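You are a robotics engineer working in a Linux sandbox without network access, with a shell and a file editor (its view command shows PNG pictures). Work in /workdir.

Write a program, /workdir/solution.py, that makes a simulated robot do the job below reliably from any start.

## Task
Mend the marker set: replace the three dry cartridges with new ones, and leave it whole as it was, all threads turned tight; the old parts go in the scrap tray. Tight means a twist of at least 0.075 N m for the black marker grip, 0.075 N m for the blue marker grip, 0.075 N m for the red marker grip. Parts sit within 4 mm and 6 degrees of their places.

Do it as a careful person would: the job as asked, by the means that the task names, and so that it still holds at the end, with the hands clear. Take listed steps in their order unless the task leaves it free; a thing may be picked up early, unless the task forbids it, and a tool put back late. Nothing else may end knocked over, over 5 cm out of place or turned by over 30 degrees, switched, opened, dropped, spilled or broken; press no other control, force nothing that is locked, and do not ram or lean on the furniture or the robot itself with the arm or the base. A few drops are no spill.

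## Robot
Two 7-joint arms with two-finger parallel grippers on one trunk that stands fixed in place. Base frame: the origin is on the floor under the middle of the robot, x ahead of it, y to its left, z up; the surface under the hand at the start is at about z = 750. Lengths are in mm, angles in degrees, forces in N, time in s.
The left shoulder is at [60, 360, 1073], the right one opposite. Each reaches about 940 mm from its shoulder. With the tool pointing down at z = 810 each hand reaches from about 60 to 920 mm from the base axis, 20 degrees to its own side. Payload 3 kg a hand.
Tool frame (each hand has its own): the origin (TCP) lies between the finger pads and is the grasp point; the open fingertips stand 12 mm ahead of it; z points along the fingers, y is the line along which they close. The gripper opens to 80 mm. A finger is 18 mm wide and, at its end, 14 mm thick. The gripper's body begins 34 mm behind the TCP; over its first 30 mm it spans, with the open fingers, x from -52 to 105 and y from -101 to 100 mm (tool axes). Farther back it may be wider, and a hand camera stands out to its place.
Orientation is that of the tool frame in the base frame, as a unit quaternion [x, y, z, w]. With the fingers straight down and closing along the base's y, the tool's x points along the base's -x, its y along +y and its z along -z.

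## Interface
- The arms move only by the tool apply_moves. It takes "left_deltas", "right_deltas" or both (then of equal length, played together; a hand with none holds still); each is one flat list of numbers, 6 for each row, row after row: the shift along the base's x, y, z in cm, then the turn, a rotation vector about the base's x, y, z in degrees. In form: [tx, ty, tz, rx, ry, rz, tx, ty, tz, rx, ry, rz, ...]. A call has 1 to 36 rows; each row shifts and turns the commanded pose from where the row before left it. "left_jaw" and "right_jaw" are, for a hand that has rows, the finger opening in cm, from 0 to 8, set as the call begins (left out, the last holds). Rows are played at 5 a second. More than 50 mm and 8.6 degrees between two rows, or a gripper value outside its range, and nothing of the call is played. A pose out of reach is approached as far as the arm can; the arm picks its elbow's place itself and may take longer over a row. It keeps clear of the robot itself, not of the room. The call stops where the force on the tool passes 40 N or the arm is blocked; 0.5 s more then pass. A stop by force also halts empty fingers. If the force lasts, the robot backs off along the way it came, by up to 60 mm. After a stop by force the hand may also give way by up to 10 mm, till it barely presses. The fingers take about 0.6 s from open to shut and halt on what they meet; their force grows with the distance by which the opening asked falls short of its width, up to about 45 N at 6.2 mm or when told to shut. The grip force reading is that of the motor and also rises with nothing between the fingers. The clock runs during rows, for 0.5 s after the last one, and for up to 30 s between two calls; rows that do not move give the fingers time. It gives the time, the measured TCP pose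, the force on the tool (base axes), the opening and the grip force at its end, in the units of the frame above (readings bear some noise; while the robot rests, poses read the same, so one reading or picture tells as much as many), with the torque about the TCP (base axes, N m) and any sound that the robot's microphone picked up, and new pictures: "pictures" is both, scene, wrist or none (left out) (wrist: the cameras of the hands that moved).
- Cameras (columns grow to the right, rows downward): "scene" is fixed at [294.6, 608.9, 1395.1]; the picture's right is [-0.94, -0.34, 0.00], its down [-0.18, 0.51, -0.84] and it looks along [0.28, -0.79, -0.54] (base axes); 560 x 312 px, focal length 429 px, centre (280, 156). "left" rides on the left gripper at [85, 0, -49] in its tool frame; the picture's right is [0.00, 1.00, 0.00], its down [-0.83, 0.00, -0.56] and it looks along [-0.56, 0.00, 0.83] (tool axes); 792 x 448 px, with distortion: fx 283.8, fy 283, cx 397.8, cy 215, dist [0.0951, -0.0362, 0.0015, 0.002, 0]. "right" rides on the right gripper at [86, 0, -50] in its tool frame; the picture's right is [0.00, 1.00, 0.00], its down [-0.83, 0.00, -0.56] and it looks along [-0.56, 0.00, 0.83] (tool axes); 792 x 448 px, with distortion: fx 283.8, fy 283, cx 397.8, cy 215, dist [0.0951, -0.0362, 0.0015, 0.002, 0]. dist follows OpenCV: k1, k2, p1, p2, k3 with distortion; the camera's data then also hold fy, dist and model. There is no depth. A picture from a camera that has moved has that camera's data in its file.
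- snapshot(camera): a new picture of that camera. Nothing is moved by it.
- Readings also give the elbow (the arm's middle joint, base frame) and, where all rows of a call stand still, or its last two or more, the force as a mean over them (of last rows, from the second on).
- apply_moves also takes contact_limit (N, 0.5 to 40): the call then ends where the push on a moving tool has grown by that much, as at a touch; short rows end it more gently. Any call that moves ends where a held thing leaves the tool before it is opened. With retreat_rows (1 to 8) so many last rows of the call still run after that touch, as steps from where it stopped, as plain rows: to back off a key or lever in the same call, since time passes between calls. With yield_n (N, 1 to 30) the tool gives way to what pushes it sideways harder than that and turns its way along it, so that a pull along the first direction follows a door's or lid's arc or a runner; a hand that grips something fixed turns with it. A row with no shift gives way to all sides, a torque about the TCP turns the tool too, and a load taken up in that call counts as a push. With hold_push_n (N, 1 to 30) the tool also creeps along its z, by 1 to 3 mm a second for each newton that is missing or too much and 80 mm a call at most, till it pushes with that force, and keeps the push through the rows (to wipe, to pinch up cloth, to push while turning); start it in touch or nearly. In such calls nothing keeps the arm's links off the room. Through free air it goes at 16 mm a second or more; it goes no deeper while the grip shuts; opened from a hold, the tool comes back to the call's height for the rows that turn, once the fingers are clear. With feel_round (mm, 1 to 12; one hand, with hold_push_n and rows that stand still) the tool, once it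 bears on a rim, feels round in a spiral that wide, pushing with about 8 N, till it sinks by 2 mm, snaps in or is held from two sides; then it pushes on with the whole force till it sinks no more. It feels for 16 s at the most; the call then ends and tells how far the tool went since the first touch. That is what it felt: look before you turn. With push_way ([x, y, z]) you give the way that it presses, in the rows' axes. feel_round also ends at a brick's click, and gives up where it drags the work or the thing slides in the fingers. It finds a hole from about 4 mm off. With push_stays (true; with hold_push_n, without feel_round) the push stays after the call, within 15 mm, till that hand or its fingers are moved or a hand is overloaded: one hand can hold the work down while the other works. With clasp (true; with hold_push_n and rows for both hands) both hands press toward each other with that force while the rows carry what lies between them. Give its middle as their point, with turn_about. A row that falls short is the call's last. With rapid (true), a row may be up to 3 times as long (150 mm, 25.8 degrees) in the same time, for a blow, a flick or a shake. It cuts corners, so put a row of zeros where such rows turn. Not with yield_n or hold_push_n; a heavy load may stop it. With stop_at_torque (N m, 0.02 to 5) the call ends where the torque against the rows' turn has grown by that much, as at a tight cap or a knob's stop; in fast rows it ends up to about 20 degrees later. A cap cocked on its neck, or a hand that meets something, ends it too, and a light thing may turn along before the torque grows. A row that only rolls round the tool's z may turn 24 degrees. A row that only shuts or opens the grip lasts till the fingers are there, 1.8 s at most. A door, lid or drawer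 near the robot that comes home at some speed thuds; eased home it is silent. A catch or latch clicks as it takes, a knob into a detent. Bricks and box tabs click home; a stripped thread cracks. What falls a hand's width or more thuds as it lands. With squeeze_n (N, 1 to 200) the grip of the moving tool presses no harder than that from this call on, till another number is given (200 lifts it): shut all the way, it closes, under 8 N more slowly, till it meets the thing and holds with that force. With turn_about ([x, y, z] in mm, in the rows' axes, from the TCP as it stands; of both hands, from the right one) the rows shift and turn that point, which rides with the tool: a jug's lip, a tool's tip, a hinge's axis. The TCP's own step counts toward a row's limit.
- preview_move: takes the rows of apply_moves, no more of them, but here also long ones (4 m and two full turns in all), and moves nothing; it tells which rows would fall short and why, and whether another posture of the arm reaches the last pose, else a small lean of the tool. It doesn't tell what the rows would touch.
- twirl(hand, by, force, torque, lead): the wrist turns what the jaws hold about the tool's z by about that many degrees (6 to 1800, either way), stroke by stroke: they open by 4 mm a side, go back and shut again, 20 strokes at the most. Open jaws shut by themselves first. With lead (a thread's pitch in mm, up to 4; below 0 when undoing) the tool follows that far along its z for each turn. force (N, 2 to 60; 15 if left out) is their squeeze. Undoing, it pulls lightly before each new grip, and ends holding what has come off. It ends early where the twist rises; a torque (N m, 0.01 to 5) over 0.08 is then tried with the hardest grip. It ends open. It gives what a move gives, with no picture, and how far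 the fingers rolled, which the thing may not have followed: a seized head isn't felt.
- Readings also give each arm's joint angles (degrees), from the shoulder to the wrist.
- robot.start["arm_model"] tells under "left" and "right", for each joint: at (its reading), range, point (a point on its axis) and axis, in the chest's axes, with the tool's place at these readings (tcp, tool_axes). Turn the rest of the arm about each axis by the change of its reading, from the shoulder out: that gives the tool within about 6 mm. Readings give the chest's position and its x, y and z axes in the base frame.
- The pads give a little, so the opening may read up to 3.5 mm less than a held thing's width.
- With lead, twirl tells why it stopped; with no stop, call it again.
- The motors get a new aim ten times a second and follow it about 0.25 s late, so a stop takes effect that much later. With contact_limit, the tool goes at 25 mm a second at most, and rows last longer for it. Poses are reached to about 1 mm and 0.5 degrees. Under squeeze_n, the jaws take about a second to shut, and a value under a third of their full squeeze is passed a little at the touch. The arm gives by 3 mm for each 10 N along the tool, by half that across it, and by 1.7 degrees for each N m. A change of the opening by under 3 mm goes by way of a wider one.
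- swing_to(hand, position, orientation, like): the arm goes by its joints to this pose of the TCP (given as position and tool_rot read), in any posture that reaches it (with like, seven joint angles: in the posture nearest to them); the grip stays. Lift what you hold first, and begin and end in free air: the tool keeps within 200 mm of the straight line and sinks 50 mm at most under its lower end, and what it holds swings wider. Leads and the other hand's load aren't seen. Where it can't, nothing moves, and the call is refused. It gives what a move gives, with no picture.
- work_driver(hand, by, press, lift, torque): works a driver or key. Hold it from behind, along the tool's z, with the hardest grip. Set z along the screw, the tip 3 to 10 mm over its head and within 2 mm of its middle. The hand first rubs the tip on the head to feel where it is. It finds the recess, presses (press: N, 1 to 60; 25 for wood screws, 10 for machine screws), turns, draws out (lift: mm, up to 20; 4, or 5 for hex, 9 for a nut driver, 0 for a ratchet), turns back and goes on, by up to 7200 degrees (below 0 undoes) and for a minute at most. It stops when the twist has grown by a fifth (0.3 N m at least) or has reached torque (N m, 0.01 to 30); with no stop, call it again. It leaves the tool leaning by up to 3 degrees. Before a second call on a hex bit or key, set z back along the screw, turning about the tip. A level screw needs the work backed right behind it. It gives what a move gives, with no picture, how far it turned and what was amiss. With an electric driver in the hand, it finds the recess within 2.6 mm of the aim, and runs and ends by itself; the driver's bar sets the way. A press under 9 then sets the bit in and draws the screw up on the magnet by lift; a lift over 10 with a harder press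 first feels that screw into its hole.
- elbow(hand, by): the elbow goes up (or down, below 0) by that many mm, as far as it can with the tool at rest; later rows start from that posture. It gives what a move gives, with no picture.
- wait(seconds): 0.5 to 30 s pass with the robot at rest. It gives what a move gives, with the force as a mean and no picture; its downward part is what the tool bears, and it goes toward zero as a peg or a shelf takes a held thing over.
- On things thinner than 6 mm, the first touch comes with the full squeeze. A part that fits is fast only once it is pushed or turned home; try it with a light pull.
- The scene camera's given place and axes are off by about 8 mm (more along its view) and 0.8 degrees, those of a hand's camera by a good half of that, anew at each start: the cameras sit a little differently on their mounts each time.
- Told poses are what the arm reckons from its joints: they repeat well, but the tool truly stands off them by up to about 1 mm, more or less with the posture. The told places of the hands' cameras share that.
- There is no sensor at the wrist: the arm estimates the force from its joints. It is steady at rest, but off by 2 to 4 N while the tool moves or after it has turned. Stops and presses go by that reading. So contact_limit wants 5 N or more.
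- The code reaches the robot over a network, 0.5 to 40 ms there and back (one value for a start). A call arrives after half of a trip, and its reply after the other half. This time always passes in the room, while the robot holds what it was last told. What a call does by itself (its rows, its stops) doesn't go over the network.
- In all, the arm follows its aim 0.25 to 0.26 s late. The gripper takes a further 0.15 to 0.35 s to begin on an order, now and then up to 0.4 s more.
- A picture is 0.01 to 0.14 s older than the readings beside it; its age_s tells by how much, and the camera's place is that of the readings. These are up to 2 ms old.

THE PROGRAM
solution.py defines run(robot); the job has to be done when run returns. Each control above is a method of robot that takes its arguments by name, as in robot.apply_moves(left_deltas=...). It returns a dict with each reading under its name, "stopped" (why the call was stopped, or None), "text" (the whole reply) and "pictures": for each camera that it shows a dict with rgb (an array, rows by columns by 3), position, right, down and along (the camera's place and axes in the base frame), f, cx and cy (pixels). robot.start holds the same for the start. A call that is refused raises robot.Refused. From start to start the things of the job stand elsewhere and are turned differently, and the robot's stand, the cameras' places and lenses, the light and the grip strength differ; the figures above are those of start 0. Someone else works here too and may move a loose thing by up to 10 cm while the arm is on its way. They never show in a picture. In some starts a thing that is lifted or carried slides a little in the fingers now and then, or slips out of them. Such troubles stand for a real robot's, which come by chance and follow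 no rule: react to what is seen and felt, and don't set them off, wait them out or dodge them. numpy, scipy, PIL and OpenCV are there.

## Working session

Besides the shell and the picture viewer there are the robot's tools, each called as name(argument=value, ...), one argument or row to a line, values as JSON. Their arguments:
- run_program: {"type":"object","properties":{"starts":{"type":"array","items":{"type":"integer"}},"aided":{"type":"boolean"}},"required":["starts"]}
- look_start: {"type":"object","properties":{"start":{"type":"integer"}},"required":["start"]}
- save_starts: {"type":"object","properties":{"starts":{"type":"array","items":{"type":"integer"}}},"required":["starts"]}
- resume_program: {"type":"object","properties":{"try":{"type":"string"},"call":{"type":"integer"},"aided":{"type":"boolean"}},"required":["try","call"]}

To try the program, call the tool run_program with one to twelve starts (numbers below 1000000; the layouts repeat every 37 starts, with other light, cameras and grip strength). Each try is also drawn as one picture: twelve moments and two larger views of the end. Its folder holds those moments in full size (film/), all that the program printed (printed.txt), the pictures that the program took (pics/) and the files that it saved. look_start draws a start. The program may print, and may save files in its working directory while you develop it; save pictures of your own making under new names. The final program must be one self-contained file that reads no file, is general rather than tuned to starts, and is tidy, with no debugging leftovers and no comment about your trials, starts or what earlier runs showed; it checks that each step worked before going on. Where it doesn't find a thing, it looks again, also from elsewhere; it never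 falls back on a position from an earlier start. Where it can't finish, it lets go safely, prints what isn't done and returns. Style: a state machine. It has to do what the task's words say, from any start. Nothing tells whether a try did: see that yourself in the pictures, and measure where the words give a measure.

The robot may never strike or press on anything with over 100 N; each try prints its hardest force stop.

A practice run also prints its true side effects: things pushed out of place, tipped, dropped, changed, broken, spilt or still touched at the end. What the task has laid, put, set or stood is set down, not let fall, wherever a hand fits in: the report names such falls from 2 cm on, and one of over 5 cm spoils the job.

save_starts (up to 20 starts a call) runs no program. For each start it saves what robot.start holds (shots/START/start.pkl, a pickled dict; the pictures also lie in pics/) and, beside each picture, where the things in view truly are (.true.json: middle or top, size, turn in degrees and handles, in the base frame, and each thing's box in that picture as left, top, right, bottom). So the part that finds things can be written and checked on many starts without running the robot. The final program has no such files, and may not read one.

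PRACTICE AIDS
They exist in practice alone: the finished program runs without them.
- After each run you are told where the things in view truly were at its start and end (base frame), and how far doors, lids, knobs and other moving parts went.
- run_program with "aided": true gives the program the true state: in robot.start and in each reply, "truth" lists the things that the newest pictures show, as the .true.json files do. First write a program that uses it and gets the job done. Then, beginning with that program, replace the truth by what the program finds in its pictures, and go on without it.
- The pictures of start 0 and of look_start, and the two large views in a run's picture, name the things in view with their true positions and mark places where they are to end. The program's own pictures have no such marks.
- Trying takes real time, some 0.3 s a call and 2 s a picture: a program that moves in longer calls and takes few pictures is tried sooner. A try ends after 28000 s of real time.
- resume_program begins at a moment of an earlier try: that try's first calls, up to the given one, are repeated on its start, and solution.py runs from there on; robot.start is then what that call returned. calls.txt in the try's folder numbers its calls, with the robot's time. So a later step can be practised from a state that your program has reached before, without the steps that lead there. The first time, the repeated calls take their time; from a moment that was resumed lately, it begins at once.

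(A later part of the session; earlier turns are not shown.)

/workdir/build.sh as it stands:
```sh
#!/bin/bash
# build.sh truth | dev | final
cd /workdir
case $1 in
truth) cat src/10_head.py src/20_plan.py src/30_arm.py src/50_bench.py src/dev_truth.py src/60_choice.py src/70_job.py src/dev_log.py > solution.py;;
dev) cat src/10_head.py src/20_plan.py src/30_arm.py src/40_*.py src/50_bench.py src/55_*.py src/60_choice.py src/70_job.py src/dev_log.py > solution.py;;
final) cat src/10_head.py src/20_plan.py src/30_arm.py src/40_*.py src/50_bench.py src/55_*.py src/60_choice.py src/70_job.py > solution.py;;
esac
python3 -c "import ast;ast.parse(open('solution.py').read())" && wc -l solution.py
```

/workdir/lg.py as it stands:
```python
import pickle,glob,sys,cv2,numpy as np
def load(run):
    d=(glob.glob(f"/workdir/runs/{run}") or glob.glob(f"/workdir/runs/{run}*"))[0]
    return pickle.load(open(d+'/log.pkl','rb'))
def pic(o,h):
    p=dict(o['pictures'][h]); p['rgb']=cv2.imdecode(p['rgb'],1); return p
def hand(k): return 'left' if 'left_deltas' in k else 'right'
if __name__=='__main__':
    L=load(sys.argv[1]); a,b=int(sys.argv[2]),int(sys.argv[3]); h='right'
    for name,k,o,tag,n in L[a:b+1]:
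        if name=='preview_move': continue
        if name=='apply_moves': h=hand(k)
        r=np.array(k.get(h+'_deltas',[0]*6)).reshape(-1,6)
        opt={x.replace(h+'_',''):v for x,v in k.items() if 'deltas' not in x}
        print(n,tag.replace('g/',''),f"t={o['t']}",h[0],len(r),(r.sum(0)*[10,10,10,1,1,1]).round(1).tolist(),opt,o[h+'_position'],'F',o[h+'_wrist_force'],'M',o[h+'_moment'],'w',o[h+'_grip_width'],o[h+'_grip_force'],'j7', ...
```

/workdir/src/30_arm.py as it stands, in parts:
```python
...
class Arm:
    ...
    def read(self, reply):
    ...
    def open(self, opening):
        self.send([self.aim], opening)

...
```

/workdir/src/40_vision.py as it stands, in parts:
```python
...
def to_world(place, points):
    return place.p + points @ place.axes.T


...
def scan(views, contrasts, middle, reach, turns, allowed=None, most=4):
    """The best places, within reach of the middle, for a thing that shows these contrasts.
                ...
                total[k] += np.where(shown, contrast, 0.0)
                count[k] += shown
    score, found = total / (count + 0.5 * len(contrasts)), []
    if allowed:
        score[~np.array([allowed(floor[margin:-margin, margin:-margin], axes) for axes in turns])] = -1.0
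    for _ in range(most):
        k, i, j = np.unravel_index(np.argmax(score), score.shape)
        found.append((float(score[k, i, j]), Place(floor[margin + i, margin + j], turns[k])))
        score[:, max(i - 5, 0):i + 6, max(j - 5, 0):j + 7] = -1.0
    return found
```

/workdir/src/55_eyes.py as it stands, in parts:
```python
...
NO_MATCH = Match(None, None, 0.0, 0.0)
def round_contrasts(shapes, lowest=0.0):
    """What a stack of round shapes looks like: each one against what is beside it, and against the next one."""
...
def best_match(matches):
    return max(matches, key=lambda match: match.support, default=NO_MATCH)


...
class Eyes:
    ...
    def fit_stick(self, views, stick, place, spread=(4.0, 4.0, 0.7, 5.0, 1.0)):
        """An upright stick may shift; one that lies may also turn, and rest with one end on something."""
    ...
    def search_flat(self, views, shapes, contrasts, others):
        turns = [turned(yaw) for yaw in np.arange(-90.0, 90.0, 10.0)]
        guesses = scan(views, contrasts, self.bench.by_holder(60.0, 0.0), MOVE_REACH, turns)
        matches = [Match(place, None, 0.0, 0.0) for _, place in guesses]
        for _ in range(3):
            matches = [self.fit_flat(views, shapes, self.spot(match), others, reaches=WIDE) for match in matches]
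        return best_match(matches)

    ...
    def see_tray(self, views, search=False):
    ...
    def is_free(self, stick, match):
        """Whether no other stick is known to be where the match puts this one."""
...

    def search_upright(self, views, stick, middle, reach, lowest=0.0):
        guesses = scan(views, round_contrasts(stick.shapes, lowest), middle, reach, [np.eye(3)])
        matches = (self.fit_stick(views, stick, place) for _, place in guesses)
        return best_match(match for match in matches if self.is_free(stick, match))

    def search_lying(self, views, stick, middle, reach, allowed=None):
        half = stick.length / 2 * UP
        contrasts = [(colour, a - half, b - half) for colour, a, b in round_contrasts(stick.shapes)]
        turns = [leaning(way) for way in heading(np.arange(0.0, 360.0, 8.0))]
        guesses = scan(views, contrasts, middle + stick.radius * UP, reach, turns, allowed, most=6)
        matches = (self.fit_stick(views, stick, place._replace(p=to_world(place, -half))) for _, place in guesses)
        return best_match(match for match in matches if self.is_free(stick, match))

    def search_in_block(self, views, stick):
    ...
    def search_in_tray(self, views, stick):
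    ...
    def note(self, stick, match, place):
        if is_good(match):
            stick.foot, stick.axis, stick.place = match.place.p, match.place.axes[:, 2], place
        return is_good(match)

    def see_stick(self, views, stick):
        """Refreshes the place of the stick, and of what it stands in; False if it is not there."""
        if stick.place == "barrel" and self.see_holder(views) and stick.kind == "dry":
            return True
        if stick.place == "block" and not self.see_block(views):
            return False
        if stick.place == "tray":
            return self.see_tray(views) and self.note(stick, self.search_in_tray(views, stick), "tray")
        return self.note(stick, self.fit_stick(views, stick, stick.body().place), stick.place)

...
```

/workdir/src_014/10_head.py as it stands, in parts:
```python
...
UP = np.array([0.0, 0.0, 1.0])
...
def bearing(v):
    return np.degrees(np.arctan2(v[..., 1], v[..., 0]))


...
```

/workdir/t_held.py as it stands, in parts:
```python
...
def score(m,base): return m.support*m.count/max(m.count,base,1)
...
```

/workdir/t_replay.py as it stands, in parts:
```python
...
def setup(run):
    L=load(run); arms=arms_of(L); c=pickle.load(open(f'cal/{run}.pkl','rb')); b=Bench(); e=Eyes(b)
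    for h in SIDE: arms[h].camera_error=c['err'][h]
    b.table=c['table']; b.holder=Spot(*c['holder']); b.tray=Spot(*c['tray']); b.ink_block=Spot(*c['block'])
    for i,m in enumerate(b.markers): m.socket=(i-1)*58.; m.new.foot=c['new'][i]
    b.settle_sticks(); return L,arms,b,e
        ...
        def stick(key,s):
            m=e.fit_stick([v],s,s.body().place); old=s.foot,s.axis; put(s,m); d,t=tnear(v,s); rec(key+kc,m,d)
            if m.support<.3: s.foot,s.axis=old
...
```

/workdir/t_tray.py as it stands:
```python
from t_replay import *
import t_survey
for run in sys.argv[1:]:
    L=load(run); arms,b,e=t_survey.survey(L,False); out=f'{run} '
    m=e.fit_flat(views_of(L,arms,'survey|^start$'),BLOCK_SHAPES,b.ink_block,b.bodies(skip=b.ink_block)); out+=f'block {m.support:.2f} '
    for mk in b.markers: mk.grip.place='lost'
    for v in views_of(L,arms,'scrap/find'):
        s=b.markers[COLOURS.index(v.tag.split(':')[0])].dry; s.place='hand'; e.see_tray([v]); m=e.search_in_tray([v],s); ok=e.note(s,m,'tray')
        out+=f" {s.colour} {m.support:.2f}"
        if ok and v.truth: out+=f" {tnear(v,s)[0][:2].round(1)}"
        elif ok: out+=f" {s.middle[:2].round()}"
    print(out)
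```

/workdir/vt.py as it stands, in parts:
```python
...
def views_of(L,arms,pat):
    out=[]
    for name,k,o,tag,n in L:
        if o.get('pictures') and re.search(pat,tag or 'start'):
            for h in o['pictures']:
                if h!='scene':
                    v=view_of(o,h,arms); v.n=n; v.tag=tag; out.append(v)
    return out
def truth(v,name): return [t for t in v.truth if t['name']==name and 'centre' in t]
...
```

View /workdir/v/a.png

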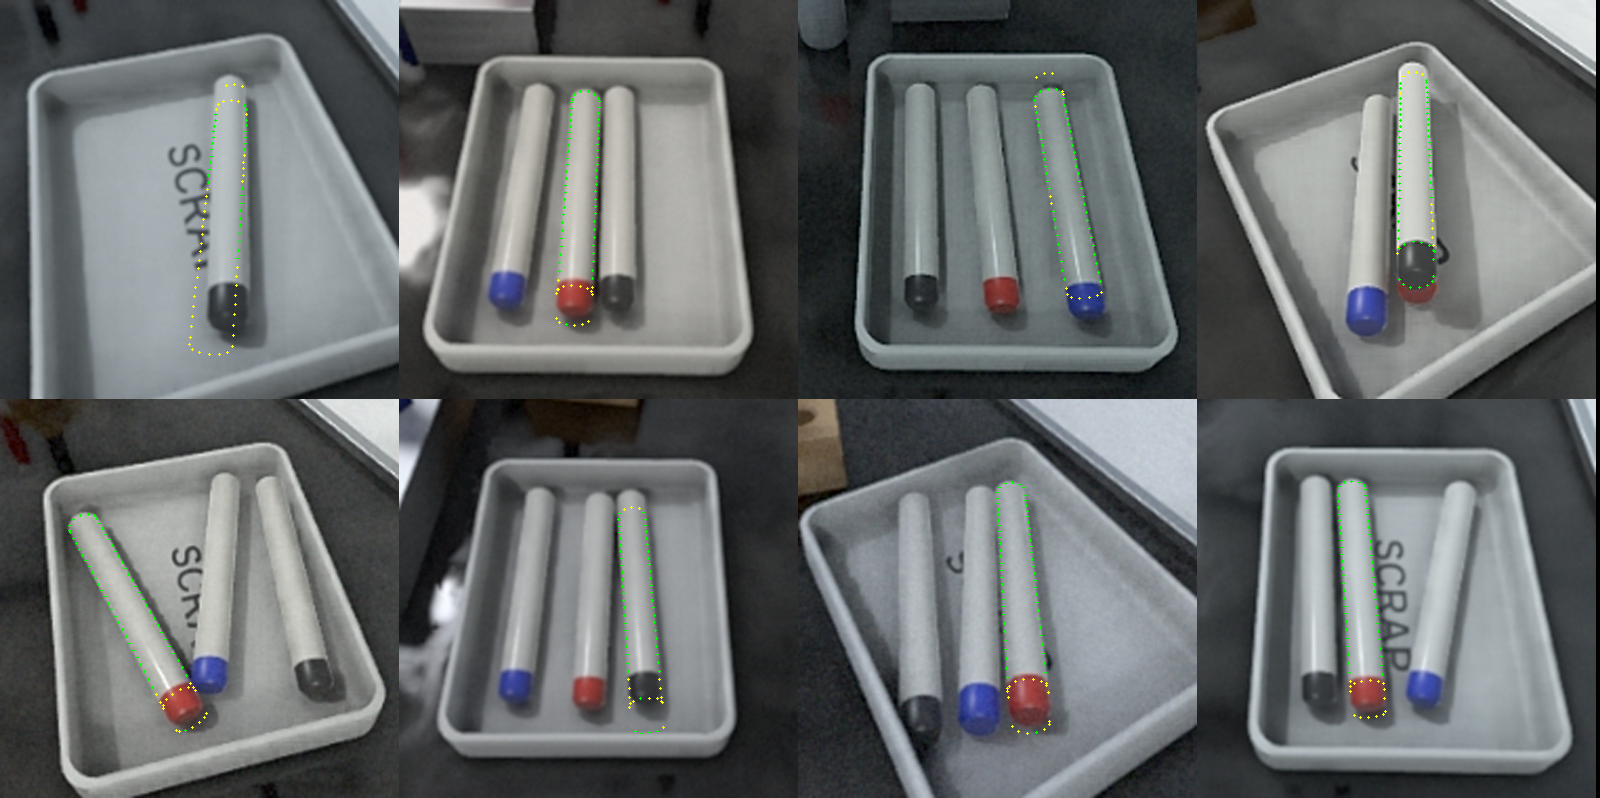

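```bash
cd /workdir && export OMP_NUM_THREADS=1 && cat > t_x.py <<'E'
from t_replay import *
import vt
old=vt.scan
def sc(*a,**k):
    r=old(*a,**k)
    for s,p in r: print(f'   {s:.2f}',p.p,f'{bearing(p.axes[:,2]):.0f}')
    return r
vt.scan=sc
for run in ['015_start2','014_start9','014_start3']:
    L,arms,b,e=setup(run)
    for mk in b.markers: mk.grip.place='lost'
    for v in views_of(L,arms,'black:scrap/find'):
        s=b.markers[2].dry; s.place='hand'; e.see_tray([v]); print(run,b.tray, v.truth and [(t['centre'],t['yaw']) for t in truth(v,'dry cartridge')]); m=e.search_in_tray([v],s)
for c in round_contrasts(s.shapes)[-11:]: print(c)
E
python3 t_x.py
```

```text
015_start2 Spot(p=array([ 802.6 , -209.7 ,  749.21]), yaw=np.float64(-90.70351183535324)) None
   0.44 [ 812.6  -212.2   759.21] 64
   0.40 [ 802.6  -227.2   759.21] 56
   0.39 [ 805.1  -172.2   759.21] 24
   0.37 [ 780.1  -204.7   759.21] -64
   0.36 [ 812.6  -192.2   759.21] 56
   0.33 [ 777.6  -222.2   759.21] -112
014_start9 Spot(p=array([ 782.14, -173.26,  749.63]), yaw=np.float64(-90.12713714110797)) [([790.0, -168.0, 760.0], -180.0), ([754.0, -168.0, 760.0], 178.0), ([776.0, -170.0, 760.0], -180.0)]
   0.53 [ 749.64 -183.26  759.63] -104
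   0.51 [ 749.64 -163.26  759.63] 96
   0.45 [ 774.64 -178.26  759.63] -88
   0.44 [ 792.14 -195.76  759.63] 136
   0.43 [ 769.64 -193.26  759.63] 128
   0.43 [ 792.14 -158.26  759.63] -136
014_start3 Spot(p=array([ 684.68, -248.62,  749.43]), yaw=np.float64(-91.95839880722552)) [([657.0, -243.0, 760.0], 178.0), ([712.0, -247.0, 760.0], 179.0), ([683.0, -245.0, 760.0], -1.0)]
   0.50 [ 709.68 -256.12  759.43] -88
   0.49 [ 679.68 -266.12  759.43] -48
   0.48 [ 657.18 -248.62  759.43] 80
   0.45 [ 712.18 -238.62  759.43] 80
   0.44 [ 684.68 -243.62  759.43] 80
   0.42 [ 664.68 -263.62  759.43] 56
('white', array([ 0. ,  0. , 68.8]), array([ -0. , -11.7,  68.8]))
('black', array([ 0. ,  0. , 90.5]), array([12. ,  0. , 90.5]))
('black', array([ 0. ,  0. , 90.5]), array([ 0. , 12. , 90.5]))
('black', array([ 0. ,  0. , 90.5]), array([-12. ,   0. ,  90.5]))
('black', array([ 0. ,  0. , 90.5]), array([ -0. , -12. ,  90.5]))
('white', array([ 0. ,  0. , 68.8]), array([ 0. ,  0. , 90.5]))
('black', array([ 0. ,  0. , 90.5]), array([ 0. ,  0. , 68.8]))
('white', array([ 0. ,  0. , 68.8]), array([ 0. ,  0. , 90.5]))
('black', array([ 0. ,  0. , 90.5]), array([ 0. ,  0. , 68.8]))
('white', array([ 0. ,  0. , 68.8]), array([ 0. ,  0. , 90.5]))
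('black', array([ 0. ,  0. , 90.5]), array([ 0. ,  0. , 68.8]))
```

```bash
cd /workdir && export OMP_NUM_THREADS=1 && python3 - <<'E'
def sub(p,a,b,n=1):
    s=open(p).read(); assert s.count(a)>=1,(p,a); open(p,'w').write(s.replace(a,b))
p='src/40_vision.py'
sub(p,'''        score[:, max(i - 5, 0):i + 6, max(j - 5, 0):j + 7] = -1.0
''','''        score[np.arange(k - 1, k + 2) % len(turns), max(i - 4, 0):i + 5, max(j - 4, 0):j + 5] = -1.0
''')
p='src/55_eyes.py'
sub(p,'''MOVE_REACH, turns)
''','''MOVE_REACH, turns, most=6)
''')
sub(p,'''        guesses = scan(views, round_contrasts(stick.shapes, lowest), middle, reach, [np.eye(3)])
        matches = (self.fit_stick(views, stick, place) for _, place in guesses)
        return best_match(match for match in matches if self.is_free(stick, match))
''','''        return self.best_guess(views, stick, scan(views, round_contrasts(stick.shapes, lowest), middle, reach, [np.eye(3)]))
''')
sub(p,'''        guesses = scan(views, contrasts, middle + stick.radius * UP, reach, turns, allowed, most=6)
        matches = (self.fit_stick(views, stick, place._replace(p=to_world(place, -half))) for _, place in guesses)
        return best_match(match for match in matches if self.is_free(stick, match))
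''','''        guesses = scan(views, contrasts, middle + stick.radius * UP, reach, turns, allowed, most=30)
        return self.best_guess(views, stick, [(score, place._replace(p=to_world(place, -half))) for score, place in guesses])
''')
sub(p,'''    def search_upright(''','''    def best_guess(self, views, stick, guesses):
        """Colours and outline both count."""
        fits = [(score, self.fit_stick(views, stick, place)) for score, place in guesses]
        fits = [(score + match.support, match) for score, match in fits if self.is_free(stick, match)]
        return max(fits, key=lambda pair: pair[0], default=(0.0, NO_MATCH))[1]

    def search_upright(''')
E
python3 t_tray.py 015_start{0,1,2,3} 014_start{1,2,3,4} > /tmp/a.txt 2>&1 & python3 t_tray.py 014_start{5,7,8,9,10,11,12,13} 2>&1; wait; cat /tmp/a.txt
```

```text
014_start5 block 0.67  red 0.84 [-1.   1.2] blue 0.82 [0.7 1.3] black 0.90 [-0.6  0.9]
014_start7 block 0.71  red 0.90 [-0.4  0.4] blue 0.80 [-0.9 -0.3] black 0.83 [ 0.1 -2. ]
014_start8 block 0.78  red 0.92 [0.4 0.2] blue 0.92 [-0.1 -0.4] black 0.81 [-0.1 -1.5]
014_start9 block 0.77  red 0.86 [ 0.2 -0.1] blue 0.92 [0.6 0.1] black 0.43 [ -3.  -12.1]
014_start10 block 0.61  red 0.83 [0.4 1.8] blue 0.88 [0.5 1.5] black 0.93 [0.5 1.1]
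014_start11 block 0.64  red 0.92 [1.6 1.6] blue 0.93 [1.5 0.8] black 0.27
014_start12 block 0.75  red 0.84 [ 0.2 -0.5] blue 0.89 [-0.1 -0.9] black 0.84 [-0.2 -1.5]
014_start13 block 0.72  red 0.86 [ 1.  -2.4] blue 0.81 [ 1.3 -1.5] black 0.94 [-0.1  0.2]
015_start0 block 0.78  black 0.96 [ 597. -220.] blue 0.94 [ 622. -196.] red 0.93 [ 578. -214.]
015_start1 block 0.67  black 0.84 [873. -58.] blue 0.91 [856. -54.] red 0.65 [844. -46.]
015_start2 block 0.74  black 0.85 [ 814. -208.] blue 0.93 [ 776. -208.] red 0.83 [ 801. -209.]
015_start3 block 0.66  black 0.92 [ 655. -246.] blue 0.84 [ 704. -246.] red 0.83 [ 692. -248.]
014_start1 block 0.63  red 0.92 [ 0.2 -0.9] blue 0.94 [ 0.  -1.2] black 0.71 [-4.  -9.2]
014_start2 block 0.74  red 0.88 [ 0.4 -0.9] blue 0.88 [ 0.4 -0.9] black 0.70 [0.2 6.3]
014_start3 block 0.70  red 0.94 [0.2 0.6] blue 0.92 [-0.4 -0.3] black 0.90 [-0.4 -0.4]
014_start4 block 0.81  red 0.88 [-0.4 -0.9] blue 0.82 [ 0.6 -1.3] black 0.93 [-0.2  0.4]
```

```bash
cd /workdir && python3 - <<'E'
def sub(p,a,b,n=1):
    s=open(p).read(); assert s.count(a)>=1,(p,a); open(p,'w').write(s.replace(a,b))
p='src/55_eyes.py'
sub(p,'''self.see_tray(views) and self.note(stick, self.search_in_tray(views, stick), "tray")''','''self.see_tray(views) and stick in self.see_scrap(views)''')
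sub(p,'''    def see_stick(''','''    def see_scrap(self, views):
        """Finds all cartridges in the tray anew, since one rolls against another; gives those that show."""
        laid = [stick for stick in self.bench.sticks if stick.place == "tray"]
        for stick in laid:
            stick.place = "lost"
        shown = [stick for stick in laid if self.note(stick, self.search_in_tray(views, stick), "tray")]
        for stick in laid:
            stick.place = "tray"
        return shown

    def see_stick(''')
E
./build.sh dev
```

```text
1659 solution.py
```

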